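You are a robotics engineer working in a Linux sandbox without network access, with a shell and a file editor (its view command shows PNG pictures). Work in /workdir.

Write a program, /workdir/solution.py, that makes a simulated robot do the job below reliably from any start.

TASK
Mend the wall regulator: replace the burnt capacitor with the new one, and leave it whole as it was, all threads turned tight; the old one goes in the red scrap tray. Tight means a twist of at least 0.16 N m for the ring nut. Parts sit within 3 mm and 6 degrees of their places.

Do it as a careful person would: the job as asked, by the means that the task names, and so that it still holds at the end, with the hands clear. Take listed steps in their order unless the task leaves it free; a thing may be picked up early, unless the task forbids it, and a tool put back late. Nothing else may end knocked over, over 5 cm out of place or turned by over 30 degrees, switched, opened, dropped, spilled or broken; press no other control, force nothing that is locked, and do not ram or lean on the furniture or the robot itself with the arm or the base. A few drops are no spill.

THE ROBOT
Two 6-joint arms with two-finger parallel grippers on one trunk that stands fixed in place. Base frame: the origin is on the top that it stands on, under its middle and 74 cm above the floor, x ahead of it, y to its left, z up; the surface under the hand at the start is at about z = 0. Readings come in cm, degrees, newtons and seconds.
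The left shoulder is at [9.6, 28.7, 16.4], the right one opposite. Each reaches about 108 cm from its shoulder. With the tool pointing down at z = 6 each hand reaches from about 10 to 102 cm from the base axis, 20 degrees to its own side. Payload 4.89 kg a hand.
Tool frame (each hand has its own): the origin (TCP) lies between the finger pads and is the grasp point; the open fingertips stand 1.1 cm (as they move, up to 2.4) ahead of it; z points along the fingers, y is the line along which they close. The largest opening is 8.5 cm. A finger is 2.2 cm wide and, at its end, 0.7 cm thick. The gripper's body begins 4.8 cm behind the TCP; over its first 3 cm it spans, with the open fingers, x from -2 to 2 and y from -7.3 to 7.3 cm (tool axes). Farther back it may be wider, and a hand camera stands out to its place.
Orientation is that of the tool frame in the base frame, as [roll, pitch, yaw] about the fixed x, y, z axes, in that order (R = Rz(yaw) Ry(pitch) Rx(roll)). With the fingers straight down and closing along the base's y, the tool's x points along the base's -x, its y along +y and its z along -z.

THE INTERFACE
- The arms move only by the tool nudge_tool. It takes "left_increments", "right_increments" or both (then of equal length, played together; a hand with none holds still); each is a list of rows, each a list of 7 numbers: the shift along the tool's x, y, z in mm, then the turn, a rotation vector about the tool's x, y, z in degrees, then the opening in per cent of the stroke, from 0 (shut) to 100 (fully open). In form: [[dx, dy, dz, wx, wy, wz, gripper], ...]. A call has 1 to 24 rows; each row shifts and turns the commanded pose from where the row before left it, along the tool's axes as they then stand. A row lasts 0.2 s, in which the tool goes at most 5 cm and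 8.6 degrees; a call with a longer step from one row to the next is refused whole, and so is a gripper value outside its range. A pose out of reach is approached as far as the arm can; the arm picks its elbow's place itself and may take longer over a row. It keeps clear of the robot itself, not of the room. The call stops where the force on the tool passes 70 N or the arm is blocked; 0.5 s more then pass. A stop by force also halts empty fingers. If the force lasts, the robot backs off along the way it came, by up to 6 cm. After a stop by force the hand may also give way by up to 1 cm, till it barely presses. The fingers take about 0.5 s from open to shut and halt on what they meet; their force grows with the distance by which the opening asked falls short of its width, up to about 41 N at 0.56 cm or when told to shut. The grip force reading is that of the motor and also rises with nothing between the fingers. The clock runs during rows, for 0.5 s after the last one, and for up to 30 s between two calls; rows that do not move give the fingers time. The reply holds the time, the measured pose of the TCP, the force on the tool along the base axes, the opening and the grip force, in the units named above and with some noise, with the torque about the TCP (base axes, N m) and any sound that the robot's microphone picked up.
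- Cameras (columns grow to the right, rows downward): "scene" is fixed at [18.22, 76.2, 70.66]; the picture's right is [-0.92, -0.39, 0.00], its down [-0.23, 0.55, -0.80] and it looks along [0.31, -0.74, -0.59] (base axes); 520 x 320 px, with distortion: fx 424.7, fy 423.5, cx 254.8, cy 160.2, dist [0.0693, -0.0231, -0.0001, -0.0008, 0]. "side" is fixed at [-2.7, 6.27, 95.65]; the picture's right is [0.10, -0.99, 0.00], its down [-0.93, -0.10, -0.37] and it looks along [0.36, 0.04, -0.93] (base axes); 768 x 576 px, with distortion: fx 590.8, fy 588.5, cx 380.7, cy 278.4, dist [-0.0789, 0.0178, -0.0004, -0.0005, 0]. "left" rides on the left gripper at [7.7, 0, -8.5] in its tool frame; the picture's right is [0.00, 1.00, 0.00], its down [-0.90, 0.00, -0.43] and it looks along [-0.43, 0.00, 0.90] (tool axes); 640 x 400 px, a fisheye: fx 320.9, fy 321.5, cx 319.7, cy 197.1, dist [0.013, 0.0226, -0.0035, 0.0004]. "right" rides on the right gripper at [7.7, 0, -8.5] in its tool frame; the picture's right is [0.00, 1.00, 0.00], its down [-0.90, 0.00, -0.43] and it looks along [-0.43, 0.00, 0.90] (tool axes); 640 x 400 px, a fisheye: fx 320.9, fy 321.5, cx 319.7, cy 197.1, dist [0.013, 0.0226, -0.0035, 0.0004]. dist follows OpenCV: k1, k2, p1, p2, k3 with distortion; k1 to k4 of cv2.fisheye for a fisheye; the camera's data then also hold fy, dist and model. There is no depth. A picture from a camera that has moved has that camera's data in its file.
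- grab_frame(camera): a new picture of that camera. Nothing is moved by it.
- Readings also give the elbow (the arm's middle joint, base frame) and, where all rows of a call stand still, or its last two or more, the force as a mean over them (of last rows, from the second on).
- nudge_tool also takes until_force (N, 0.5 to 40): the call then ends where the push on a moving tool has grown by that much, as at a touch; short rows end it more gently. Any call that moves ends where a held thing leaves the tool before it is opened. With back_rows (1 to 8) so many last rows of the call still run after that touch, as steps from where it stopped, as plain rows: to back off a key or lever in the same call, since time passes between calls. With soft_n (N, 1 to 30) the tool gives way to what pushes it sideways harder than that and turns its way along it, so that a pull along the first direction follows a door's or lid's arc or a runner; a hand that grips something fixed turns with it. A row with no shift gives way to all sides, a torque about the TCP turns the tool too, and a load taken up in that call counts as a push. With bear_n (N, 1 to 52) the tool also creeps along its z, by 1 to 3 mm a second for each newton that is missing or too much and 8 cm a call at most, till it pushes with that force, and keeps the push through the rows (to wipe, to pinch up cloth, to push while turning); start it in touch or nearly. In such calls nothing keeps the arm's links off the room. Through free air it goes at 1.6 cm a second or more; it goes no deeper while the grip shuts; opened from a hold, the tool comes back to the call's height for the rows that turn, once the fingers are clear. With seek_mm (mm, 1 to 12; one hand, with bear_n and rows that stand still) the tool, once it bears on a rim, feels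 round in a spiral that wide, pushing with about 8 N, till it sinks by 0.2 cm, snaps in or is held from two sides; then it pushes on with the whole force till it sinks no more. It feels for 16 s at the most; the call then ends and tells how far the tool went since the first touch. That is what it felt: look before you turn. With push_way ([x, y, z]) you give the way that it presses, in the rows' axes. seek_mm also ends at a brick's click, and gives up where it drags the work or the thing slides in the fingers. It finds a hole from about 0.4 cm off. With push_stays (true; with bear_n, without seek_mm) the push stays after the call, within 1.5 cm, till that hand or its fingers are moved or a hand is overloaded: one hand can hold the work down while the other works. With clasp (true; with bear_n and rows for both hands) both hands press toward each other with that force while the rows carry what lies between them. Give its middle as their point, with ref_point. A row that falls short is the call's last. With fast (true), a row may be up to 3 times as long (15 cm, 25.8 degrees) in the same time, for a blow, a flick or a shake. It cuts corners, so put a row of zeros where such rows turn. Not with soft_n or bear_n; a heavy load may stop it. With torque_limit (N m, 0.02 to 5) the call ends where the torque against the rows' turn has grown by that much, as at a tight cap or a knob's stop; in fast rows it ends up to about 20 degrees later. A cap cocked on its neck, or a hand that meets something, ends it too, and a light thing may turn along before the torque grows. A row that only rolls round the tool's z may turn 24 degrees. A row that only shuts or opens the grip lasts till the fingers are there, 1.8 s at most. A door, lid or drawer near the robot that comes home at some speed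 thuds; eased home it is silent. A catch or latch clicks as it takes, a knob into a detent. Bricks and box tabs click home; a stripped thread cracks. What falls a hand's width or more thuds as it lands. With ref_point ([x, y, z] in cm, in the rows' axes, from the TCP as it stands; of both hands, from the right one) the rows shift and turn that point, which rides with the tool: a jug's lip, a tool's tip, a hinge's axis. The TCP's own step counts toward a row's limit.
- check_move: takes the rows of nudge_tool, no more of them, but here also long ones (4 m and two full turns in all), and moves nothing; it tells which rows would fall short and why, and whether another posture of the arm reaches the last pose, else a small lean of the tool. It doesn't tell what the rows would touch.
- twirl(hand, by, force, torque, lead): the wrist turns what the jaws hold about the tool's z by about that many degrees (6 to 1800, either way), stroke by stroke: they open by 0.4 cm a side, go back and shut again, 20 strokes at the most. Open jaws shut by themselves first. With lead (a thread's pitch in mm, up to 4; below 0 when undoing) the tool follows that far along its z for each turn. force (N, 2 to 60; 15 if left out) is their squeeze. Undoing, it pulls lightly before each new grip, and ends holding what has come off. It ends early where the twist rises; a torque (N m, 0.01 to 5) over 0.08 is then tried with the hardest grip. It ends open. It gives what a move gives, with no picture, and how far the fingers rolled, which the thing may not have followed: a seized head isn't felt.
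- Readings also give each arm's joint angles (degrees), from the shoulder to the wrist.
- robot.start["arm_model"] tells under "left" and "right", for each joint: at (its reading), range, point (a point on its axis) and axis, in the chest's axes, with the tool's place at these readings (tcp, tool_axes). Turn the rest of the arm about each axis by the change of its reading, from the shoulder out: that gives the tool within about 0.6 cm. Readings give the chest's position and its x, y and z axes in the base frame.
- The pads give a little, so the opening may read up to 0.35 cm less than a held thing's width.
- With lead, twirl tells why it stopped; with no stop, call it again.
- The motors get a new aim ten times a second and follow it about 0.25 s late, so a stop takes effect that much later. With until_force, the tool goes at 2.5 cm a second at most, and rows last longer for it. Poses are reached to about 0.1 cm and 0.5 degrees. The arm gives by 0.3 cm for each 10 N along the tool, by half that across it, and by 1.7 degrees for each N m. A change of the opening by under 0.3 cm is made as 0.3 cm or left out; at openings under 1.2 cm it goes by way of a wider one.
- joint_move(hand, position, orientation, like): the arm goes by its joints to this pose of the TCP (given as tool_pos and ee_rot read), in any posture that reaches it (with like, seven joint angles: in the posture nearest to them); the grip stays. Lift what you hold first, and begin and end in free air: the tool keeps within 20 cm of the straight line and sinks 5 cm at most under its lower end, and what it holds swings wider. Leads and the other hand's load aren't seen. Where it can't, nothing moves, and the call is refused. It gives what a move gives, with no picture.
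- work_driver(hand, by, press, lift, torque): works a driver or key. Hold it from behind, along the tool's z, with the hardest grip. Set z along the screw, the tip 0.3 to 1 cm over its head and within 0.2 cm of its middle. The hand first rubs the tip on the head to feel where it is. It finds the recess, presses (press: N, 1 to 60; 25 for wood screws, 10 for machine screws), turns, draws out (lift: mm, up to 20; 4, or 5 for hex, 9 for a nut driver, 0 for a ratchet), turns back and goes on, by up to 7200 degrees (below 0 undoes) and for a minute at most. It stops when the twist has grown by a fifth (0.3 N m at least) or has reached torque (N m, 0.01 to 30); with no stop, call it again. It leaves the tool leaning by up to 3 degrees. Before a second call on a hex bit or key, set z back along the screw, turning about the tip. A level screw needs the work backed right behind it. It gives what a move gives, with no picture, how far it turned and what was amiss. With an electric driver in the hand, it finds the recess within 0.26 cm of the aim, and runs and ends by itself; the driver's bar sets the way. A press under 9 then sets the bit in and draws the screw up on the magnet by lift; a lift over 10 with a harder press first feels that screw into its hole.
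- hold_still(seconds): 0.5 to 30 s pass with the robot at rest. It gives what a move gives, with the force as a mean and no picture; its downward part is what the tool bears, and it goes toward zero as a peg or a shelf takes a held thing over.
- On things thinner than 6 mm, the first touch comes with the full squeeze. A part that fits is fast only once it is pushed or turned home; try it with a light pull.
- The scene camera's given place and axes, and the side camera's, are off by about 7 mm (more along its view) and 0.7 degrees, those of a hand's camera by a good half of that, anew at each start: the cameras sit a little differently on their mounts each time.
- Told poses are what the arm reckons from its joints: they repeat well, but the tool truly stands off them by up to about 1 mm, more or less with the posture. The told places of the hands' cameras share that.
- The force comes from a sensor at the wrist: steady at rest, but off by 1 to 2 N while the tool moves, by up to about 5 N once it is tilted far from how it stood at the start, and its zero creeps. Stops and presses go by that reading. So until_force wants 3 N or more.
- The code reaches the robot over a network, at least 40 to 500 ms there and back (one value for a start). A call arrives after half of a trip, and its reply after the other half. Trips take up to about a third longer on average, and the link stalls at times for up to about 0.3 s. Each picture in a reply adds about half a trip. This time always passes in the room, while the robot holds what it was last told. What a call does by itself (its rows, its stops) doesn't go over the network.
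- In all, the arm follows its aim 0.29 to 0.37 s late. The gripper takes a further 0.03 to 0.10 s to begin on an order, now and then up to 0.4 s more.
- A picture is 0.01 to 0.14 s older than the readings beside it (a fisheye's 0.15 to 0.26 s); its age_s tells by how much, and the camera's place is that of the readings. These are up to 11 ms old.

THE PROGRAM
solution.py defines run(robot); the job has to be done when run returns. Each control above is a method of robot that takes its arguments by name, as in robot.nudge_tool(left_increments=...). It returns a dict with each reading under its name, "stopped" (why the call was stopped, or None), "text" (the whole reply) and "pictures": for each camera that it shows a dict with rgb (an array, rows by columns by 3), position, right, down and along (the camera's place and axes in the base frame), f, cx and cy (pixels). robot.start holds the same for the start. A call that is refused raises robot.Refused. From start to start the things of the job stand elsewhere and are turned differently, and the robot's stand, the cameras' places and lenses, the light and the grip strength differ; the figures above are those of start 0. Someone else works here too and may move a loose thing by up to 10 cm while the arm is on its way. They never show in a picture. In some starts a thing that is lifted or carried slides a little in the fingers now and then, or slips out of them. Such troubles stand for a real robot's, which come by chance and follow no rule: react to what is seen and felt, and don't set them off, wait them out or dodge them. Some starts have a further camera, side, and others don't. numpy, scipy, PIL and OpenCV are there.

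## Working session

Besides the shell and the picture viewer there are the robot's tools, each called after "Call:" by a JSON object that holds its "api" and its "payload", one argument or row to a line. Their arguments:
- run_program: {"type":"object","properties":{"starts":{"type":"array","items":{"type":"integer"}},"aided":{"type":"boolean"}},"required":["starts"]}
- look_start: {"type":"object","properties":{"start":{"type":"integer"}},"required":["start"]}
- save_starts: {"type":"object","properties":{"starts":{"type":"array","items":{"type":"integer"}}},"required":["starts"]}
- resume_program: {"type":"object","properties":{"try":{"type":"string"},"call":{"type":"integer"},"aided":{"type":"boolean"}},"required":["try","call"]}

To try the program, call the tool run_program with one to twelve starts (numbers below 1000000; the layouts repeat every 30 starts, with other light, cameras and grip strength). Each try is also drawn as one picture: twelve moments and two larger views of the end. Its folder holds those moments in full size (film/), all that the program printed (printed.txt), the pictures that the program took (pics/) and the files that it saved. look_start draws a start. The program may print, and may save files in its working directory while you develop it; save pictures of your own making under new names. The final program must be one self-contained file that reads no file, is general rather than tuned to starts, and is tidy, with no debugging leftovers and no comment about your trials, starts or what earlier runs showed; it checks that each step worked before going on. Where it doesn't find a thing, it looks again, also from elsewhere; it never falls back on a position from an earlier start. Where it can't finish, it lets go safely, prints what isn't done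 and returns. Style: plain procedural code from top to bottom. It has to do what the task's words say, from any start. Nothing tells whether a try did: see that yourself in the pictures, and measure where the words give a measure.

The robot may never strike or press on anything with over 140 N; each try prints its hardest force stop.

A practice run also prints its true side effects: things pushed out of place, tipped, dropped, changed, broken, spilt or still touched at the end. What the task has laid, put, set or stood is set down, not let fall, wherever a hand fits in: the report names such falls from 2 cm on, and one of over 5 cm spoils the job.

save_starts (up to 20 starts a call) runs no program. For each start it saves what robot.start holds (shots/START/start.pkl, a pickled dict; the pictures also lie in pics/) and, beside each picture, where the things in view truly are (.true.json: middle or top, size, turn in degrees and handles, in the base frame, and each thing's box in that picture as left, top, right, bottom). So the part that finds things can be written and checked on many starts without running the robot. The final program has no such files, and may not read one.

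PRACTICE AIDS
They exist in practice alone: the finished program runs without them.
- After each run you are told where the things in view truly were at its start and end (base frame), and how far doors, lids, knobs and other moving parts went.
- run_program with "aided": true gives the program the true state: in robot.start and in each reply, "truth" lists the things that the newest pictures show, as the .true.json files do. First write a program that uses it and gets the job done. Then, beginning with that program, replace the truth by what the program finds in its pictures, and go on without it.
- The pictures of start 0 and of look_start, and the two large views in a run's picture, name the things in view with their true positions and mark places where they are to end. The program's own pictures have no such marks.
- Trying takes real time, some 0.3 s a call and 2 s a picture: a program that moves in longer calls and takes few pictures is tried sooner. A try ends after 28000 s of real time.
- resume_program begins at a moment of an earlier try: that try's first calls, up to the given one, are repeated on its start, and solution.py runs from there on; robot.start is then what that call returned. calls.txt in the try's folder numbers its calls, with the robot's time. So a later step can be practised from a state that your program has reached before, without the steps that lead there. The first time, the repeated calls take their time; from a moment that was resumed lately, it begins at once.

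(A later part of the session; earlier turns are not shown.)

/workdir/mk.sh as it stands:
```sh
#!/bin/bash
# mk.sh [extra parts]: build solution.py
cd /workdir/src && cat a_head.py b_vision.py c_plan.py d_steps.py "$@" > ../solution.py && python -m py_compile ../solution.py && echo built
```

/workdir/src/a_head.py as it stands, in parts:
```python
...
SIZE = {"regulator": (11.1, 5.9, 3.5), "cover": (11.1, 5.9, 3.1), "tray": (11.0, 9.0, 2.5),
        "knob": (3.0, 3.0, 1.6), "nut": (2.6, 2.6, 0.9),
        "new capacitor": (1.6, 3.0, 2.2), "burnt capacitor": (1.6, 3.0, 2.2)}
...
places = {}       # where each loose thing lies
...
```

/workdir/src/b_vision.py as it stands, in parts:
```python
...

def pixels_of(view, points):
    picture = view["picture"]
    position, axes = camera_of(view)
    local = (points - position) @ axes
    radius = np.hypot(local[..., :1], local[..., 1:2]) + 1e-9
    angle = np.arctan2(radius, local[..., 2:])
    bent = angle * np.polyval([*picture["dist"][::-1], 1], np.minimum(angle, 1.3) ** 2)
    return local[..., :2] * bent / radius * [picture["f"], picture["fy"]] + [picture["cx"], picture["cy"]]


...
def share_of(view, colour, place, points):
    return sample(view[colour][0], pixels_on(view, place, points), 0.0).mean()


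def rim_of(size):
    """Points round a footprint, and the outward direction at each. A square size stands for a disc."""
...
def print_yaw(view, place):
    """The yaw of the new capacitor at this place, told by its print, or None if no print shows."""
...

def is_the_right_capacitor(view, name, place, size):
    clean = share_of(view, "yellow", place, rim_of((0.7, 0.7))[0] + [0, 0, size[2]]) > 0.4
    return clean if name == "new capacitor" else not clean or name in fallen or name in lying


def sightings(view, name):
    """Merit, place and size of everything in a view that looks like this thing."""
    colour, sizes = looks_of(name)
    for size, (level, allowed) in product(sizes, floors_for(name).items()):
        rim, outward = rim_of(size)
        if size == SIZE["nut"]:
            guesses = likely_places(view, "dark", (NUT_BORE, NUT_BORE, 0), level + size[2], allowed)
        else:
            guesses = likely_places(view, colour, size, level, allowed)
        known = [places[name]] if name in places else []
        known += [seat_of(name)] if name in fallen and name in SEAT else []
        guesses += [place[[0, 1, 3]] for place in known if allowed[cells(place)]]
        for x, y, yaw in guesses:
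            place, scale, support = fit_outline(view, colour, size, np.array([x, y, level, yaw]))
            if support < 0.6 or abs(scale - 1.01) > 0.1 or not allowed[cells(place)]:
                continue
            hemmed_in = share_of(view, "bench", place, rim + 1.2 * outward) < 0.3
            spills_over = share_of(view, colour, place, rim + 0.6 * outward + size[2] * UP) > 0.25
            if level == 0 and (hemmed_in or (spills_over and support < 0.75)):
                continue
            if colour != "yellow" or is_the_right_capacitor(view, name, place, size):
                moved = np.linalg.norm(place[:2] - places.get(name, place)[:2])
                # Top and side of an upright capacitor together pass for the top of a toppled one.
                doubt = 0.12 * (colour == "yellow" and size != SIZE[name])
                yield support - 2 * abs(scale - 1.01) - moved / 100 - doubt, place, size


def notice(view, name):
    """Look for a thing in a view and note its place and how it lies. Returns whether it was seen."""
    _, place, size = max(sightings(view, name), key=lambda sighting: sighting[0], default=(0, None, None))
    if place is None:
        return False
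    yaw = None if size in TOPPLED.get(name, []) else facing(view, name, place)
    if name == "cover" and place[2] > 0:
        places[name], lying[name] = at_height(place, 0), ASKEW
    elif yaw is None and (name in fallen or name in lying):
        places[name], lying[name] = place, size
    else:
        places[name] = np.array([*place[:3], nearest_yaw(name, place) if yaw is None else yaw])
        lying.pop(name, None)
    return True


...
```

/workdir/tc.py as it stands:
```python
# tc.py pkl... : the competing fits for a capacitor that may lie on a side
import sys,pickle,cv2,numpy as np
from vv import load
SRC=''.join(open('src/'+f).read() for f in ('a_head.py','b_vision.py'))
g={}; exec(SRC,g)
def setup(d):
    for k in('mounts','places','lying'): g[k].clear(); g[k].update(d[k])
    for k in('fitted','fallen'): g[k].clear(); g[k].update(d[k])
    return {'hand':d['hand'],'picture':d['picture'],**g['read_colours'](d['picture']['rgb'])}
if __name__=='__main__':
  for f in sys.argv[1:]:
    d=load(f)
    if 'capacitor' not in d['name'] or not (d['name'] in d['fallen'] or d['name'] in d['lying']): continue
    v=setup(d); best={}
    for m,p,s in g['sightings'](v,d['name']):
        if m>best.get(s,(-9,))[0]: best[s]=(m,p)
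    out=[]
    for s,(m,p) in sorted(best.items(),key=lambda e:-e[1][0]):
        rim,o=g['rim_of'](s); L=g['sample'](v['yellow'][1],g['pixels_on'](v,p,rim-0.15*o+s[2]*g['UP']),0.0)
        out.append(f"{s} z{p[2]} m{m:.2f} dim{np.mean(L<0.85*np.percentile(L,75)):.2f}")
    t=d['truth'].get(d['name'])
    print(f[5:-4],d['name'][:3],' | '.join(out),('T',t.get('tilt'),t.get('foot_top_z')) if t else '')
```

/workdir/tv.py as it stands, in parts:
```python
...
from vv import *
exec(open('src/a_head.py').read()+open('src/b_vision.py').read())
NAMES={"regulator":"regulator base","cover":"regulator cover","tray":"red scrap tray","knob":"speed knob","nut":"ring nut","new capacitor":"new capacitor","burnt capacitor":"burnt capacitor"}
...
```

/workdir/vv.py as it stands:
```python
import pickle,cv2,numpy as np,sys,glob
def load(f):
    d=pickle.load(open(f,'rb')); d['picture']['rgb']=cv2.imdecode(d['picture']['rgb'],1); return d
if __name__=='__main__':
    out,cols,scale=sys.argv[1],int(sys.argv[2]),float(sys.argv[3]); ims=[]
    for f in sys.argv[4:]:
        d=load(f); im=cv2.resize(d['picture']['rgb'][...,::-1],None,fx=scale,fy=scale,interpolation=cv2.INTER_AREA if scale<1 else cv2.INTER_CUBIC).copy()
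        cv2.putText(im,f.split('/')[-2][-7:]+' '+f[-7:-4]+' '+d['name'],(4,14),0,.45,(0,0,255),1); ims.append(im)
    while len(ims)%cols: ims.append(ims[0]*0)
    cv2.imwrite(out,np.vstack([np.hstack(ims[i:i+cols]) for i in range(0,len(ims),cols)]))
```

View /workdir/v/t.png

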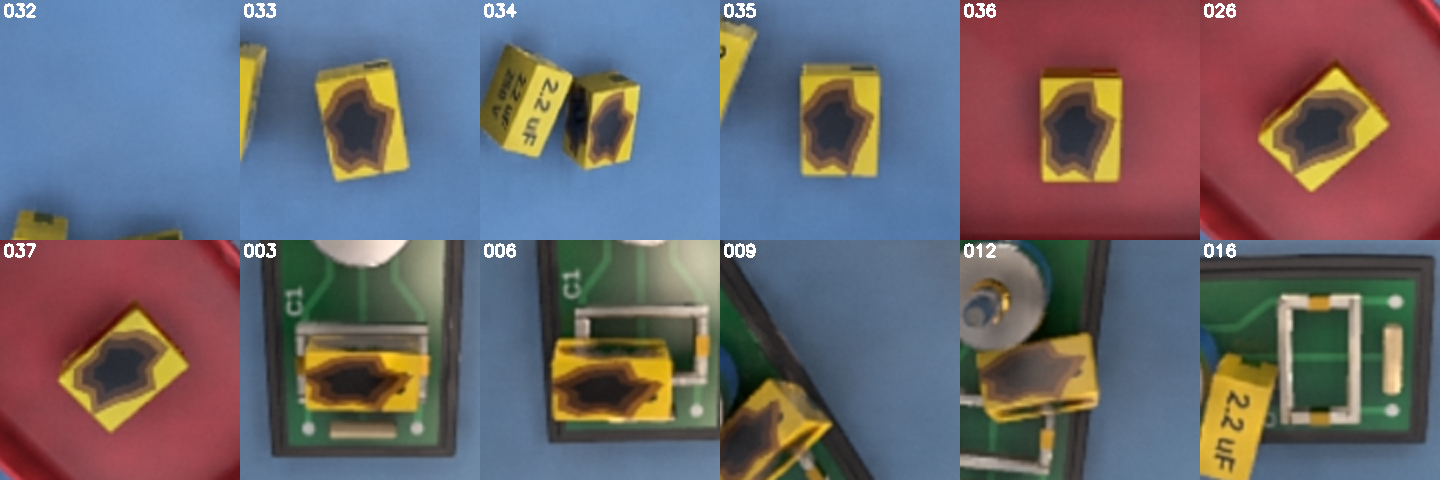

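```bash
cd /workdir && python - <<'E'
p='src/b_vision.py'; s=open(p).read()
old=s[s.index('def is_the_right_capacitor'):s.index('def sightings')]
new='''def capacitor_doubt(view, name, place, size):
    """How much speaks against taking a yellow outline for this capacitor; 1 rules it out."""
    doubt = 0.12 * (size != SIZE[name])      # top and side of an upright one pass for the top of a toppled one
    sooty = share_of(view, "yellow", place, rim_of((0.7, 0.7))[0] + [0, 0, size[2]]) < 0.4
    if sooty == (name == "burnt capacitor"):
        return doubt
    may_be_overturned = not sooty and (name in fallen or name in lying) and print_yaw(view, place) is None
    return doubt + 0.3 if may_be_overturned else 1


'''
s=s.replace(old,new)
old=s[s.index('            if colour != "yellow" or is_the_right_capacitor'):s.index('def notice')]
new='''            doubt = capacitor_doubt(view, name, place, size) if colour == "yellow" else 0
            if doubt < 1:
                moved = np.linalg.norm(place[:2] - places.get(name, place)[:2])
                yield support - 2 * abs(scale - 1.01) - moved / 100 - doubt, place, size


'''
s=s.replace(old,new)
open(p,'w').write(s)
E
python tc.py runs/052_start133/view0{17..40}.pkl | cut -c1-70; python tc.py $(ls runs/0[34]*/view*.pkl) | cut -c1-190 | head -90; ./mk.sh h_log.py; cat tv.py | head -40
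```

```text
052_start133/view017 new (2.2, 3.0, 1.6) z0.8 m0.79 dim0.00 | (2.2, 1.
052_start133/view018 new (2.2, 3.0, 1.6) z0.8 m0.86 dim0.00 | (2.2, 1.
052_start133/view019 new (1.6, 3.0, 2.2) z0.0 m0.91 dim0.00 | (2.2, 1.
052_start133/view020 new (1.6, 3.0, 2.2) z0.0 m0.96 dim0.00 | (2.2, 3.
052_start133/view021 new (1.6, 3.0, 2.2) z0.0 m0.96 dim0.00 | (2.2, 3.
052_start133/view022 new (1.6, 3.0, 2.2) z0.0 m0.96 dim0.00 | (2.2, 3.
052_start133/view023 new (1.6, 3.0, 2.2) z0.0 m0.97 dim0.00 | (2.2, 3.
052_start133/view024 new (2.2, 3.0, 1.6) z0.0 m0.84 dim0.00 | (1.6, 3.
052_start133/view025 new (2.2, 3.0, 1.6) z0.0 m0.85 dim0.00 | (1.6, 3.
052_start133/view026 new (2.2, 3.0, 1.6) z0.0 m0.85 dim0.00 | (1.6, 3.
052_start133/view027 new (1.6, 3.0, 2.2) z0.0 m0.97 dim0.00 | (2.2, 3.
052_start133/view028 new (1.6, 3.0, 2.2) z0.0 m0.96 dim0.00 | (2.2, 3.
052_start133/view029 new (2.2, 3.0, 1.6) z0.0 m0.85 dim0.00 | (1.6, 3.
052_start133/view030 new (1.6, 3.0, 2.2) z0.0 m0.96 dim0.00 | (2.2, 3.
052_start133/view031 new (1.6, 3.0, 2.2) z0.0 m0.96 dim0.00 | (2.2, 3.
052_start133/view032 new (2.2, 3.0, 1.6) z0.0 m0.84 dim0.00 | (1.6, 3.
052_start133/view033 new (2.2, 3.0, 1.6) z0.0 m0.85 dim0.00 | (1.6, 3.
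052_start133/view034 new (2.2, 3.0, 1.6) z0.0 m0.85 dim0.00 | (1.6, 3.
052_start133/view035 new (1.6, 3.0, 2.2) z0.0 m0.96 dim0.00 | (2.2, 3.
052_start133/view036 new (1.6, 3.0, 2.2) z0.0 m0.96 dim0.00 | (2.2, 3.
052_start133/view037 new (2.2, 3.0, 1.6) z0.0 m0.85 dim0.00 | (1.6, 3.
052_start133/view038 new (1.6, 3.0, 2.2) z0.0 m0.97 dim0.00 | (2.2, 3.
052_start133/view039 new (1.6, 3.0, 2.2) z0.0 m0.97 dim0.00 | (2.2, 3.
052_start133/view040 new (1.6, 3.0, 2.2) z0.0 m0.97 dim0.00 | (2.2, 3.
032_start60/view032 bur (2.2, 3.0, 1.6) z0.0 m0.82 dim0.30 | (1.6, 3.0, 2.2) z0.0 m0.61 dim0.31 | (2.2, 1.6, 3.0) z0.0 m0.41 dim0.39 ('T', 90, [0.0, 1.6])
032_start60/view033 bur (2.2, 3.0, 1.6) z0.0 m0.87 dim0.34 | (1.6, 3.0, 2.2) z0.0 m0.66 dim0.40 | (2.2, 1.6, 3.0) z0.0 m0.51 dim0.42 ('T', 90, [0.0, 1.6])
032_start60/view034 bur (2.2, 3.0, 1.6) z0.0 m0.87 dim0.36 | (1.6, 3.0, 2.2) z0.0 m0.69 dim0.29 ('T', 90, [0.0, 1.6])
032_start60/view035 bur (2.2, 3.0, 1.6) z0.0 m0.87 dim0.32 | (1.6, 3.0, 2.2) z0.0 m0.66 dim0.36 | (2.2, 1.6, 3.0) z0.0 m0.52 dim0.45 ('T', 90, [0.0, 1.6])
032_start60/view036 bur (2.2, 3.0, 1.6) z0.4 m0.86 dim0.32 | (1.6, 3.0, 2.2) z0.4 m0.64 dim0.38 | (2.2, 1.6, 3.0) z0.4 m0.47 dim0.42 ('T', 90, [0.4, 2.0])
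032_start60/view040 new (2.2, 3.0, 1.6) z0.0 m0.80 dim0.02 | (1.6, 3.0, 2.2) z0.0 m0.70 dim0.05 ('T', 90, [0.0, 1.6])
032_start60/view041 new (2.2, 3.0, 1.6) z0.0 m0.82 dim0.00 | (1.6, 3.0, 2.2) z0.0 m0.69 dim0.00 | (2.2, 1.6, 3.0) z0.0 m0.52 dim0.08 ('T', 90, [0.0, 1.6])
032_start60/view042 new (2.2, 3.0, 1.6) z0.0 m0.85 dim0.00 | (1.6, 3.0, 2.2) z0.0 m0.62 dim0.00 | (2.2, 1.6, 3.0) z0.0 m0.52 dim0.08 ('T', 90, [0.0, 1.6])
032_start60/view043 new (2.2, 3.0, 1.6) z0.0 m0.84 dim0.00 | (1.6, 3.0, 2.2) z0.0 m0.63 dim0.07 | (2.2, 1.6, 3.0) z0.0 m0.51 dim0.11 ('T', 90, [0.0, 1.6])
032_start60/view044 new (1.6, 3.0, 2.2) z0.0 m0.99 dim0.00 | (2.2, 3.0, 1.6) z0.0 m0.79 dim0.36 | (2.2, 1.6, 3.0) z0.0 m0.53 dim0.00 ('T', 180, [0.0, 2.2])
032_start60/view045 new (1.6, 3.0, 2.2) z0.0 m1.00 dim0.00 | (2.2, 3.0, 1.6) z0.0 m0.82 dim0.36 | (2.2, 1.6, 3.0) z0.0 m0.68 dim0.05 ('T', 0, [0.0, 2.2])
034_start60/view026 bur (2.2, 3.0, 1.6) z0.4 m0.86 dim0.32 | (1.6, 3.0, 2.2) z0.4 m0.64 dim0.33 | (2.2, 1.6, 3.0) z0.4 m0.52 dim0.42 ('T', 90, [0.4, 2.0])
036_start60/view037 bur (2.2, 3.0, 1.6) z0.4 m0.86 dim0.30 | (1.6, 3.0, 2.2) z0.4 m0.64 dim0.36 | (2.2, 1.6, 3.0) z0.4 m0.48 dim0.42 ('T', 90, [0.4, 2.0])
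049_start92/view003 bur (1.6, 3.0, 2.2) z0.8 m0.74 dim0.40 | (2.2, 1.6, 3.0) z0.8 m0.54 dim0.42 ('T', 0, [0.8, 3.0])
049_start92/view006 bur (1.6, 3.0, 2.2) z0.8 m0.78 dim0.50 | (2.2, 3.0, 1.6) z0.8 m0.68 dim0.64 | (2.2, 1.6, 3.0) z0.8 m0.22 dim0.58 ('T', 0, [1.4, 3.6])
049_start92/view007 bur (1.6, 3.0, 2.2) z0.8 m0.76 dim0.50 | (2.2, 3.0, 1.6) z0.8 m0.49 dim0.57 ('T', 0, [1.4, 3.6])
049_start92/view009 bur (2.2, 3.0, 1.6) z0.8 m0.46 dim0.41 ('T', 29, [0.8, 3.7])
049_start92/view010 bur (2.2, 3.0, 1.6) z0.8 m0.64 dim0.48 | (1.6, 3.0, 2.2) z0.8 m0.63 dim0.50 | (2.2, 1.6, 3.0) z0.8 m0.49 dim0.58 ('T', 29, [0.8, 3.7])
049_start92/view011 bur  ('T', 29, [0.8, 3.7])
049_start92/view012 bur (1.6, 3.0, 2.2) z0.8 m0.84 dim0.48 | (2.2, 3.0, 1.6) z0.8 m0.53 dim0.52 ('T', 29, [0.8, 3.7])
049_start92/view016 new (1.6, 3.0, 2.2) z0.8 m0.95 dim0.00 | (2.2, 1.6, 3.0) z0.8 m0.63 dim0.08 ('T', 0, [0.8, 3.0])
049_start92/view017 new (1.6, 3.0, 2.2) z0.8 m0.96 dim0.00 | (2.2, 3.0, 1.6) z0.8 m0.63 dim0.25 | (2.2, 1.6, 3.0) z0.8 m0.62 dim0.03 ('T', 0, [0.8, 3.0])
049_start92/view018 new (1.6, 3.0, 2.2) z0.0 m0.99 dim0.00 | (2.2, 3.0, 1.6) z0.0 m0.72 dim0.36 ('T', 0, [0.0, 2.2])
built
import sys,time
from vv import *
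exec(open('src/a_head.py').read()+open('src/b_vision.py').read())
NAMES={"regulator":"regulator base","cover":"regulator cover","tray":"red scrap tray","knob":"speed knob","nut":"ring nut","new capacitor":"new capacitor","burnt capacitor":"burnt capacitor"}
def tplace(t):
    if 'top' in t: return np.array([*t['top'][:2],0,t['yaw']],float)
    return np.array([*t['centre'][:2],t['foot_top_z'][0],t['yaw']],float)
def mk(f):
    d=load(f); return d,{"hand":d['hand'],"picture":d['picture'],**read_colours(d['picture']['rgb'])}
def state(d):
    fitted.clear(); fitted.update(d['fitted']); places.clear(); places.update(d['places']); fallen.clear(); fallen.update(d.get('fallen',())); lying.clear(); lying.update(d.get('lying',{}))
if __name__=='__main__':
  for run in sys.argv[1:]:
    print(run); mounts.clear()
    vs=[mk(f)+(f,) for f in sorted(glob.glob(run+'/view*.pkl'))]
    cal=[x for x in vs if x[0]['name']=='calib']
    if cal:
        state(cal[0][0]); fit_mount([v for d,v,f in cal]); tp=tplace(cal[0][0]['truth']['regulator base'])
        print(' mount',{k:np.round(m,2).tolist() for k,m in mounts.items()},'err',np.round(places['regulator']-tp,2))
    errs=[]
    for d,v,f in vs:
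        for name in (('regulator','tray','new capacitor') if d['name']=='survey' else ['regulator'] if d['name']=='calib' else [d['name']]):
            if NAMES[name] not in d['truth']: continue
            state(d)
            if d['name']=='survey': places.clear()
            tp=tplace(d['truth'][NAMES[name]])
            S=sorted(sightings(v,name),key=lambda s:-s[0]); ok=notice(v,name)
            false=[float(round(m,2)) for m,p,_ in S if np.hypot(*(p-tp)[:2])>1.5]
            e=places[name]-tp if ok else None
            if ok: e[3]=0 if name=='nut' else wrap(e[3],180 if name in('tray','burnt capacitor') else 360)
            near=v['hand'] in mounts and d['name']!='survey'
            if ok and near: errs.append(e)
            if not ok or false or S[0][0]<.7 or np.hypot(*e[:2])>(.2 if near else .9) or abs(e[2])>.1 or abs(e[3])>2:
                print('  ',f[-7:-4],d['hand'][0],name[:7].ljust(7),(f"{e[0]:5.2f} {e[1]:5.2f} {e[2]:4.1f} {e[3]:6.1f} merit {S[0][0]:.2f}" if ok else 'MISSED'),false or '')
    if errs: print('   mean',np.mean(errs,0).round(2),'sd',np.std(errs,0).round(2))
```

Call:
{"api": "run_program", "payload": {
  "starts": [138,139,141,145,146,148]
}}

```text
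start 138: the program ran to its end; ended at 821 s after 334 calls; force stops 0; side effects: none; picture: runs/053_start138/film.png
truly, at the start (base frame, cm): regulator base middle [15.5, 11.9, 2.8], turned -79.0 degrees; new capacitor middle [20.8, 28.8, 1.1], turned -64.0 degrees; regulator cover middle [15.5, 11.9, 1.9], turned -79.0 degrees; ring nut middle [15.9, 9.7, 3.9], turned -79.0 degrees; speed knob middle [15.9, 9.7, 5.4], turned -79.0 degrees; red scrap tray top [35.8, 7.0, 0.4], turned 80.0 degrees; scrap tray middle [35.8, 7.0, 1.3], turned 80.0 degrees; regulator leaflet middle [57.6, 15.0, 13.3], turned -95.0 degrees
truly, at the end (base frame, cm): regulator base middle [15.6, 12.0, 2.8], turned -79.0 degrees; new capacitor middle [15.2, 14.1, 1.9], turned -79.0 degrees; regulator cover middle [15.6, 12.0, 1.9], turned -79.0 degrees; ring nut middle [16.0, 9.8, 3.9], turned -44.0 degrees; speed knob middle [16.0, 9.8, 5.4], turned -78.0 degrees; burnt capacitor middle [35.7, 6.7, 1.5], turned 80.0 degrees; red scrap tray top [35.8, 7.0, 0.4], turned 80.0 degrees; regulator leaflet middle [57.6, 15.0, 13.3], turned -95.0 degrees
real seconds 1179 cpu 12

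start 139: the program ran to its end; ended at 746 s after 435 calls; force stops 0; side effects: none; picture: runs/053_start139/film.png
truly, at the start (base frame, cm): regulator base middle [29.6, 17.4, 2.8], turned -115.0 degrees; new capacitor middle [29.7, 3.5, 1.1], turned 132.0 degrees; regulator cover middle [29.6, 17.4, 1.9], turned -115.0 degrees; ring nut middle [28.7, 15.4, 3.9], turned -115.0 degrees; speed knob middle [28.7, 15.4, 5.4], turned -115.0 degrees; red scrap tray top [25.7, -14.0, 0.4], turned 92.0 degrees; regulator leaflet middle [50.0, 5.2, 13.3], turned -94.0 degrees; scrap tray middle [25.7, -14.0, 1.3], turned 92.0 degrees
truly, at the end (base frame, cm): regulator base middle [30.2, 17.1, 2.8], turned -115.0 degrees; new capacitor middle [31.1, 19.1, 1.9], turned -115.0 degrees; regulator cover middle [30.2, 17.2, 2.0], turned -115.0 degrees; ring nut middle [21.8, 13.5, 1.3], turned -110.0 degrees; speed knob middle [23.1, 7.2, 0.8], turned -107.0 degrees; burnt capacitor middle [25.6, -14.2, 1.5], turned 92.0 degrees; red scrap tray top [25.7, -14.0, 0.4], turned 92.0 degrees; regulator leaflet middle [50.0, 5.2, 13.3], turned -94.0 degrees
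tighten the ring nut: the nut slipped out of the right hand
tighten the ring nut: the nut is not to be seen
tighten the ring nut: the nut is not to be seen
tighten the ring nut: the nut is not to be seen
tighten the ring nut: the nut is not to be seen
tighten the ring nut: the nut is not to be seen
tighten the ring nut: the nut is not to be seen
not done: tighten the ring nut; push the knob on; put the regulator back; make sure of the scrap
real seconds 728 cpu 27

start 141: the program ran to its end; ended at 618 s after 283 calls; force stops 0; side effects: none; picture: runs/053_start141/film.png
truly, at the start (base frame, cm): regulator base middle [34.8, -5.8, 2.8], turned -96.0 degrees; new capacitor middle [32.1, 17.9, 1.1], turned 144.0 degrees; regulator cover middle [34.8, -5.8, 1.9], turned -96.0 degrees; ring nut middle [34.5, -7.9, 3.9], turned -96.0 degrees; speed knob middle [34.5, -7.9, 5.4], turned -96.0 degrees; red scrap tray top [19.5, -9.3, 0.4], turned 10.0 degrees; regulator leaflet middle [54.9, 5.9, 13.3], turned -84.0 degrees
truly, at the end (base frame, cm): regulator base middle [35.5, -5.9, 2.8], turned -95.0 degrees; new capacitor middle [35.7, -3.7, 1.9], turned -95.0 degrees; regulator cover middle [35.5, -5.9, 1.9], turned -95.0 degrees; ring nut middle [35.4, -8.1, 3.9], turned 144.0 degrees; speed knob middle [35.4, -8.1, 5.4], turned -95.0 degrees; burnt capacitor middle [19.6, -9.3, 1.5], turned 10.0 degrees; red scrap tray top [19.5, -9.3, 0.4], turned 10.0 degrees; regulator leaflet middle [54.9, 5.9, 13.3], turned -84.0 degrees
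real seconds 872 cpu 10

start 145: the program ran to its end; ended at 682 s after 331 calls; force stops 0; side effects: none; picture: runs/053_start145/film.png
truly, at the start (base frame, cm): regulator base middle [25.7, 16.5, 2.8], turned -48.0 degrees; new capacitor middle [34.4, -2.7, 1.1], turned 147.0 degrees; regulator cover middle [25.7, 16.5, 1.9], turned -48.0 degrees; ring nut middle [27.2, 14.9, 3.9], turned -48.0 degrees; speed knob middle [27.2, 14.9, 5.4], turned -48.0 degrees; red scrap tray top [22.6, -6.1, 0.4], turned 166.0 degrees; regulator leaflet middle [55.4, 14.4, 13.3], turned -97.0 degrees; scrap tray middle [22.6, -6.1, 1.3], turned 166.0 degrees
truly, at the end (base frame, cm): regulator base middle [25.5, 15.6, 2.8], turned -48.0 degrees; new capacitor middle [24.0, 17.2, 1.9], turned -48.0 degrees; regulator cover middle [25.5, 15.7, 1.9], turned -47.0 degrees; ring nut middle [26.9, 14.0, 3.9], turned -44.0 degrees; speed knob middle [26.9, 14.0, 5.4], turned -47.0 degrees; burnt capacitor middle [22.6, -6.1, 1.5], turned 166.0 degrees; red scrap tray top [22.6, -6.1, 0.4], turned 166.0 degrees; regulator leaflet middle [55.4, 14.4, 13.3], turned -97.0 degrees
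tighten the ring nut: the fingers did not close on the nut
real seconds 957 cpu 13

start 146: the program ran to its end; ended at 656 s after 304 calls; force stops 0; side effects: none; picture: runs/053_start146/film.png
truly, at the start (base frame, cm): regulator base middle [35.9, -4.2, 2.8], turned -170.0 degrees; new capacitor middle [23.8, 19.9, 1.1], turned 28.0 degrees; regulator cover middle [35.9, -4.2, 1.9], turned -170.0 degrees; ring nut middle [33.8, -4.6, 3.9], turned -170.0 degrees; speed knob middle [33.8, -4.6, 5.4], turned -170.0 degrees; red scrap tray top [19.3, -2.3, 0.4], turned -44.0 degrees; regulator leaflet middle [56.8, 9.4, 13.3], turned -94.0 degrees
truly, at the end (base frame, cm): regulator base middle [35.3, -4.7, 2.8], turned -170.0 degrees; new capacitor middle [37.5, -4.3, 1.9], turned -170.0 degrees; regulator cover middle [35.3, -4.7, 1.9], turned -170.0 degrees; ring nut middle [33.1, -5.0, 3.9], turned -135.0 degrees; speed knob middle [33.1, -5.0, 5.4], turned -170.0 degrees; burnt capacitor middle [19.2, -2.1, 1.5], turned 137.0 degrees; red scrap tray top [19.3, -2.3, 0.4], turned -44.0 degrees; regulator leaflet middle [56.8, 9.4, 13.3], turned -94.0 degrees
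real seconds 893 cpu 12

start 148: the program ran to its end; ended at 616 s after 275 calls; force stops 0; side effects: none; picture: runs/053_start148/film.png
truly, at the start (base frame, cm): regulator base middle [21.9, 11.8, 2.8], turned -131.0 degrees; new capacitor middle [37.5, 20.1, 1.1], turned 8.0 degrees; regulator cover middle [21.9, 11.8, 1.9], turned -131.0 degrees; ring nut middle [20.4, 10.2, 3.9], turned -131.0 degrees; speed knob middle [20.4, 10.2, 5.4], turned -131.0 degrees; red scrap tray top [35.2, 0.5, 0.4], turned 92.0 degrees; regulator leaflet middle [58.6, 19.2, 13.3], turned -106.0 degrees; scrap tray middle [35.2, 0.5, 1.3], turned 92.0 degrees
truly, at the end (base frame, cm): regulator base middle [21.2, 12.5, 2.8], turned -131.0 degrees; new capacitor middle [22.7, 14.1, 1.9], turned -131.0 degrees; regulator cover middle [21.2, 12.5, 1.9], turned -131.0 degrees; ring nut middle [19.8, 10.8, 3.9], turned -72.0 degrees; speed knob middle [19.8, 10.8, 5.4], turned -131.0 degrees; burnt capacitor middle [35.3, 0.7, 1.5], turned 92.0 degrees; red scrap tray top [35.2, 0.5, 0.4], turned 92.0 degrees; regulator leaflet middle [58.6, 19.2, 13.3], turned -106.0 degrees
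real seconds 856 cpu 10
```

```bash
cd /workdir; awk '/done: put the cover on/,0' runs/053_start139/log.txt | cut -c1-200 | head -60; ls runs/053_start139/*.pkl | tr '\n' ' '
```

```text
done: put the cover on
      t332 r glide<view_from<look n4 [31.11, 19.3, 10.51, 244.8, -0.4] F [0.1, -0.6, 0.1] Tz 0.0 w 8.52 0.1  
   view 19 regulator [30.18, 17.1, 0.0, -115.31]  
      t336 r glide<rest<make_way_for n15 [46.04, -28.5, 46.02, 180.1, -0.1] F [-0.3, 0.4, 0.1] Tz 0.0 w 8.52 0.1  
      t340 l glide<travel<close_on n17 [31.67, 20.41, 10.32, 64.9, 37.8] F [1.3, -0.6, -0.2] Tz -0.08 w 7.48 0.1  
      t344 l feel_down<close_on<steady n8 [31.71, 20.43, 2.66, 65.0, 37.7] F [1.2, -0.7, 0.0] Tz -0.06 w 7.48 0.0  
      t346 l set_jaws<pinch<close_on n1 [31.72, 20.44, 2.69, 65.06, 37.7] F [0.4, -1.4, 4.1] Tz -0.1 w 5.88 43.5  
      t347 l steady<steady_for_nut<tighten_nut n3 [31.73, 20.44, 2.69, 65.06, 37.7] F [-0.5, -1.2, 8.0] Tz -0.08 w 5.88 43.6  
      t352 r glide<view_from<look n17 [31.28, 19.41, 10.49, 244.4, -0.2] F [-0.1, 0.1, 0.2] Tz 0.01 w 8.52 0.0  
   view 20 regulator [30.26, 17.01, 0.0, -115.5]  
      t354 r glide<view_from<look n6 [19.59, 15.33, 10.5, 245.2, -0.1] F [0.1, 0.3, 0.1] Tz 0.0 w 8.52 0.2  
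   view 21 nut [18.56, 12.87, 0.0, -114.8]  
      t356 r glide<travel<close_on n2 [18.6, 12.92, 10.49, 245.2, -0.0] F [-0.3, 0.4, 0.1] Tz 0.0 w 4.6 0.1  
      t360 r feel_down<close_on<take n8 [18.55, 12.88, 2.69, 245.2, -0.0] F [0.0, 0.0, 0.5] Tz 0.01 w 4.6 0.1  
      t362 r set_jaws<pinch<close_on n1 [18.54, 12.88, 2.69, 245.2, -0.0] F [0.1, -0.1, 0.7] Tz 0.01 w 2.6 44.2  
      t363 r glide<carry<insert n2 [18.5, 12.85, 4.45, 245.2, -0.0] F [0.0, -0.2, -0.3] Tz 0.0 w 2.6 43.4  
      t365 r glide<carry<insert n13 [23.13, 13.77, 7.87, 280.5, 0.1] F [-0.3, 0.0, -0.4] Tz 0.01 w 0.0 33.3 STOP stopped in row 6 (right hand): the held thing left the tool; the commanded pose is now 
tighten the ring nut: the nut slipped out of the right hand
      t366 r set_jaws<let_go<free_hands n1 [23.14, 13.76, 7.89, 280.4, 0.1] F [-0.2, 0.1, 0.1] Tz 0.0 w 1.6 0.0  
      t367 r glide<let_go<free_hands n2 [23.15, 13.78, 10.52, 280.4, 0.1] F [-0.3, 0.3, -0.3] Tz 0.0 w 1.6 0.0  
      t371 r glide<rest<let_go n15 [45.92, -28.65, 46.02, 180.1, -0.0] F [-0.1, 0.1, 0.0] Tz 0.0 w 1.6 0.1  
      t373 l set_jaws<let_go<free_hands n1 [31.71, 20.35, 2.48, 65.06, 37.7] F [1.1, -1.2, -0.5] Tz -0.09 w 7.48 0.1  
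      t374 l glide<let_go<free_hands n4 [31.68, 20.36, 10.29, 64.72, 37.9] F [1.4, -0.6, -0.6] Tz -0.1 w 7.48 0.0  
      t378 l glide<rest<make_way_for n17 [46.14, 28.58, 45.76, 179.8, -0.3] F [-0.2, 0.2, -0.5] Tz -0.03 w 7.48 0.1  
      t383 r glide<view_from<look n17 [25.56, 13.78, 10.5, 180.1, -0.0] F [0.4, 0.2, 0.1] Tz 0.0 w 8.48 0.1  
   view 22 nut NOT SEEN  
      t387 r glide<view_from<look n16 [22.69, 16.16, 19.93, 280.1, 0.2] F [-0.2, 0.2, -0.2] Tz 0.0 w 8.48 0.0  
   view 23 nut NOT SEEN  
      t391 r glide<rest<make_way_for n14 [45.93, -28.61, 46.04, 180.0, -0.0] F [-0.4, 0.3, -0.1] Tz 0.0 w 8.48 0.1  
      t394 l glide<view_from<overview n8 [31.09, 20.02, 34.86, 180.14, -24.9] F [0.1, 0.5, 0.7] Tz 0.01 w 8.52 0.1  
      t396 l glide<rest<make_way_for n6 [46.11, 28.58, 45.87, 180.0, -0.3] F [0.3, 0.0, -0.1] Tz 0.0 w 8.52 0.1  
      t399 r glide<view_from<overview n9 [30.95, -10.07, 34.95, 179.98, -24.9] F [0.7, 0.8, -0.7] Tz 0.05 w 8.48 0.0  
   view 24 nut NOT SEEN  
   view 25 nut NOT SEEN  
      t404 r glide<view_from<look n16 [22.72, 11.26, 19.96, 80.0, 0.1] F [0.0, -0.3, -0.1] Tz -0.01 w 8.48 0.2  
   view 26 nut NOT SEEN  
      t409 r glide<view_from<look n16 [25.64, 13.7, 19.91, 179.8, 0.1] F [0.0, 0.1, -0.2] Tz 0.0 w 8.48 0.0  
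   view 27 nut NOT SEEN  
      t413 r glide<view_from<look n16 [22.67, 16.22, 20.0, 280.3, -0.2] F [-0.1, -0.1, 0.3] Tz 0.01 w 8.48 0.0  
   view 28 nut NOT SEEN  
      t418 r glide<rest<make_way_for n14 [46.0, -28.74, 45.91, 180.1, -0.2] F [-0.4, 0.4, -0.6] Tz 0.0 w 8.48 0.0  
      t420 l glide<view_from<overview n8 [31.0, 19.98, 34.93, 179.81, -25.2] F [0.9, 0.5, 0.0] Tz 0.05 w 8.52 0.1  
      t422 l glide<rest<make_way_for n6 [46.08, 28.61, 45.94, 179.9, -0.3] F [0.1, -0.1, -0.2] Tz 0.0 w 8.52 0.2  
      t425 r glide<view_from<overview n9 [31.06, -10.01, 34.9, 179.94, -25.1] F [1.1, 1.0, -0.9] Tz 0.05 w 8.48 0.0  
   view 29 nut NOT SEEN  
   view 30 nut [22.23, 13.71, 0.0, -163.5]  
      t430 r glide<view_from<look n16 [21.9, 11.24, 10.41, 80.2, -0.0] F [0.4, -0.5, 0.2] Tz 0.01 w 8.48 0.0  
   view 31 nut NOT SEEN  
      t435 r glide<view_from<look n16 [24.82, 13.64, 19.94, 179.9, -0.2] F [-0.4, 0.0, -0.3] Tz 0.01 w 8.48 0.1  
   view 32 nut [29.21, 14.02, 3.5, -163.5]  
      t437 r glide<view_from<look n6 [31.75, 14.0, 10.47, 179.8, 0.1] F [-0.1, 0.1, -0.1] Tz 0.02 w 8.48 0.0  
   view 33 nut NOT SEEN  
tighten the ring nut: the nut is not to be seen
      t440 r glide<view_from<look n4 [31.74, 14.01, 10.49, 179.8, 0.1] F [0.1, 0.0, -0.1] Tz 0.02 w 8.48 0.0  
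   view 34 nut NOT SEEN  
      t444 r glide<view_from<look n16 [28.82, 16.44, 20.02, 279.9, -0.3] F [0.0, 0.1, -0.3] Tz 0.0 w 8.48 0.1  
   view 35 nut NOT SEEN  
      t448 r glide<rest<make_way_for n14 [45.97, -28.61, 45.95, 180.2, -0.1] F [0.3, 0.1, 0.0] Tz 0.01 w 8.48 0.1  
      t451 l glide<view_from<overview n8 [30.99, 19.99, 34.93, 179.94, -24.7] F [0.3, 0.0, 0.2] Tz 0.0 w 8.52 0.1  
      t453 l glide<rest<make_way_for n6 [46.05, 28.61, 45.99, 180.0, -0.3] F [-0.1, 0.0, -0.1] Tz 0.0 w 8.52 0.0  
runs/053_start139/state01.pkl runs/053_start139/state02.pkl runs/053_start139/state03.pkl runs/053_start139/state04.pkl runs/053_start139/state05.pkl runs/053_start139/state06.pkl runs/053_start139/state07.pkl runs/053_start139/state08.pkl runs/053_start139/state09.pkl runs/053_start139/view001.pkl runs/053_start139/view002.pkl runs/053_start139/view003.pkl runs/053_start139/view004.pkl runs/053_start139/view005.pkl runs/053_start139/view006.pkl runs/053_start139/view007.pkl runs/053_start139/view008.pkl runs/053_start139/view009.pkl runs/053_start139/view010.pkl runs/053_start139/view011.pkl runs/053_start139/view012.pkl runs/053_start139/view013.pkl runs/053_start139/view014.pkl runs/053_start139/view015.pkl runs/053_start139/view016.pkl runs/053_start139/view017.pkl runs/053_start139/view018.pkl runs/053_start139/view019.pkl runs/053_start139/view020.pkl runs/053_start139/view021.pkl runs/053_start139/view022.pkl runs/053_start139/view023.pkl runs/053_start139/view024.pkl runs/053_start139/view025.pkl runs/053_start139/view026.pkl runs/053_start139/view027.pkl runs/053_start139/view028.pkl runs/053_start139/view029.pkl runs/053_start139/view030.pkl runs/053_start139/view031.pkl runs/053_start139/view032.pkl runs/053_start139/view033.pkl runs/053_start139/view034.pkl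 runs/053_start139/view035.pkl runs/053_start139/view036.pkl runs/053_start139/view037.pkl runs/053_start139/view038.pkl runs/053_start139/view039.pkl runs/053_start139/view040.pkl runs/053_start139/view041.pkl runs/053_start139/view042.pkl runs/053_start139/view043.pkl runs/053_start139/view044.pkl runs/053_start139/view045.pkl runs/053_start139/view046.pkl runs/053_start139/view047.pkl runs/053_start139/view048.pkl runs/053_start139/view050.pkl runs/053_start139/view051.pkl runs/053_start139/view052.pkl runs/053_start139/view053.pkl runs/053_start139/view055.pkl runs/053_start139/view056.pkl runs/053_start139/view057.pkl runs/053_start139/view058.pkl runs/053_start139/view059.pkl runs/053_start139/view060.pkl runs/053_start139/view061.pkl runs/053_start139/view062.pkl runs/053_start139/view063.pkl runs/053_start139/view064.pkl runs/053_start139/view065.pkl runs/053_start139/view066.pkl runs/053_start139/view067.pkl runs/053_start139/view068.pkl runs/053_start139/view069.pkl runs/053_start139/view070.pkl runs/053_start139/view071.pkl runs/053_start139/view072.pkl runs/053_start139/view074.pkl runs/053_start139/view075.pkl runs/053_start139/view076.pkl runs/053_start139/view077.pkl runs/053_start139/view078.pkl runs/053_start139/view080.pkl runs/053_start139/view081.pkl runs/053_start139/view082.pkl runs/053_start139/view083.pkl runs/053_start139/view084.pkl runs/053_start139/view086.pkl runs/053_start139/view087.pkl runs/053_start139/view088.pkl runs/053_start139/view089.pkl runs/053_start139/view091.pkl runs/053_start139/view092.pkl runs/053_start139/view093.pkl 
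```

View /workdir/runs/053_start139/film.png

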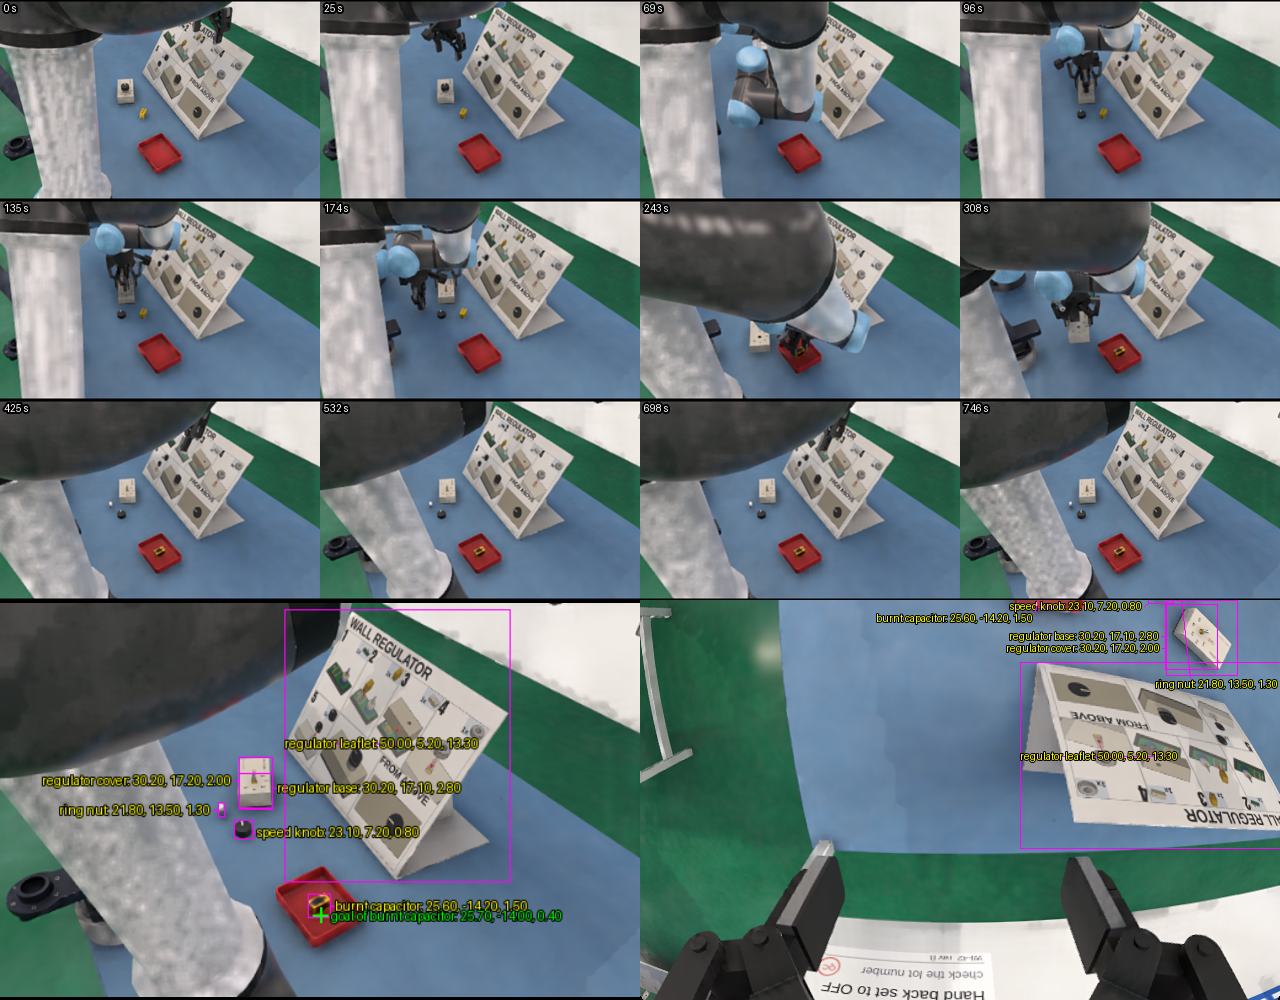

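```bash
cd /workdir && python - <<'E'
from tc import *
import glob
ims=[]
for f in sorted(glob.glob('runs/053_start139/view*.pkl'))[20:38]:
    d=load(f); v=setup(d)
    c=g['pixels_of'](v,np.array([21.8,13.5,1.3]) if f[-7:-4]!='021' else np.array([18.56,12.87,.5])).astype(int); half=45
    im=cv2.copyMakeBorder(d['picture']['rgb'],200,200,200,200,cv2.BORDER_CONSTANT)
    im=im[c[1]+200-half:c[1]+200+half,c[0]+200-half:c[0]+200+half]
    im=cv2.resize(im,(240,240),interpolation=cv2.INTER_CUBIC); cv2.putText(im,f[-7:-4],(3,16),0,.55,(255,255,255),2); ims.append(im)
cv2.imwrite('v/t.png',np.vstack([np.hstack(ims[i:i+6]) for i in range(0,len(ims),6)])[...,::-1])
E
cat src/x_drop.py; grep -n ' 36[0-9]\.[0-9] s\| 37[0-9]\.[0-9] s' runs/053_start139/calls.txt
```

```text
# ================================================================ harness: injected drops
_DROPS={}; _COUNT={}
_glide=glide
def glide(hand,corners,step=4.5,settle=0,**o):
    if _sys._getframe(1).f_code.co_name=='carry' and step==2 and hand in held:
        name=held[hand]; _COUNT[name]=_COUNT.get(name,0)+1; d=_DROPS.get((name,_COUNT[name]))
        if d:
            k=int(len(corners)*d.get('at',0))
            if k: _glide(hand,corners[:k],step=2)
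            if 'off' in d: _glide(hand,[pose_of(hand)+[*turned(d['off'],places['regulator'][3]),0,0,0]],step=2)
            p=pose_of(hand)
            if d.get('up') or d.get('tilt'): _glide(hand,[p+[0,0,d.get('up',0),0,0],p+[0,0,d.get('up',0),0,d.get('tilt',0)]],step=2)
            print('INJECTED drop of',name,np.round(pose_of(hand),1))
            job['robot'].nudge_tool(**{hand+'_increments':[[0,0,0,0,0,0,min(100,(reading(hand,'gripper_width')+2)*100/STROKE)]]})
            if d.get('high',1): job['robot'].nudge_tool(**{hand+'_increments':[[0,0,-30,0,0,0,min(100,(reading(hand,'gripper_width')+2)*100/STROKE)]]}); aims[hand]=(aims[hand][0]-3*aims[hand][1][:,2],aims[hand][1])
            nudge(hand,[row(hand)])
    return _glide(hand,corners,step,settle,**o)
178:178 360.3 s nudge_tool
179:179 361.5 s nudge_tool
180:180 363.0 s nudge_tool
181:181 364.9 s nudge_tool
182:182 366.2 s nudge_tool
183:183 367.4 s nudge_tool
184:184 371.4 s nudge_tool
185:185 372.6 s nudge_tool
186:186 374.1 s nudge_tool
187:187 378.4 s nudge_tool
188:188 378.5 s check_move
```

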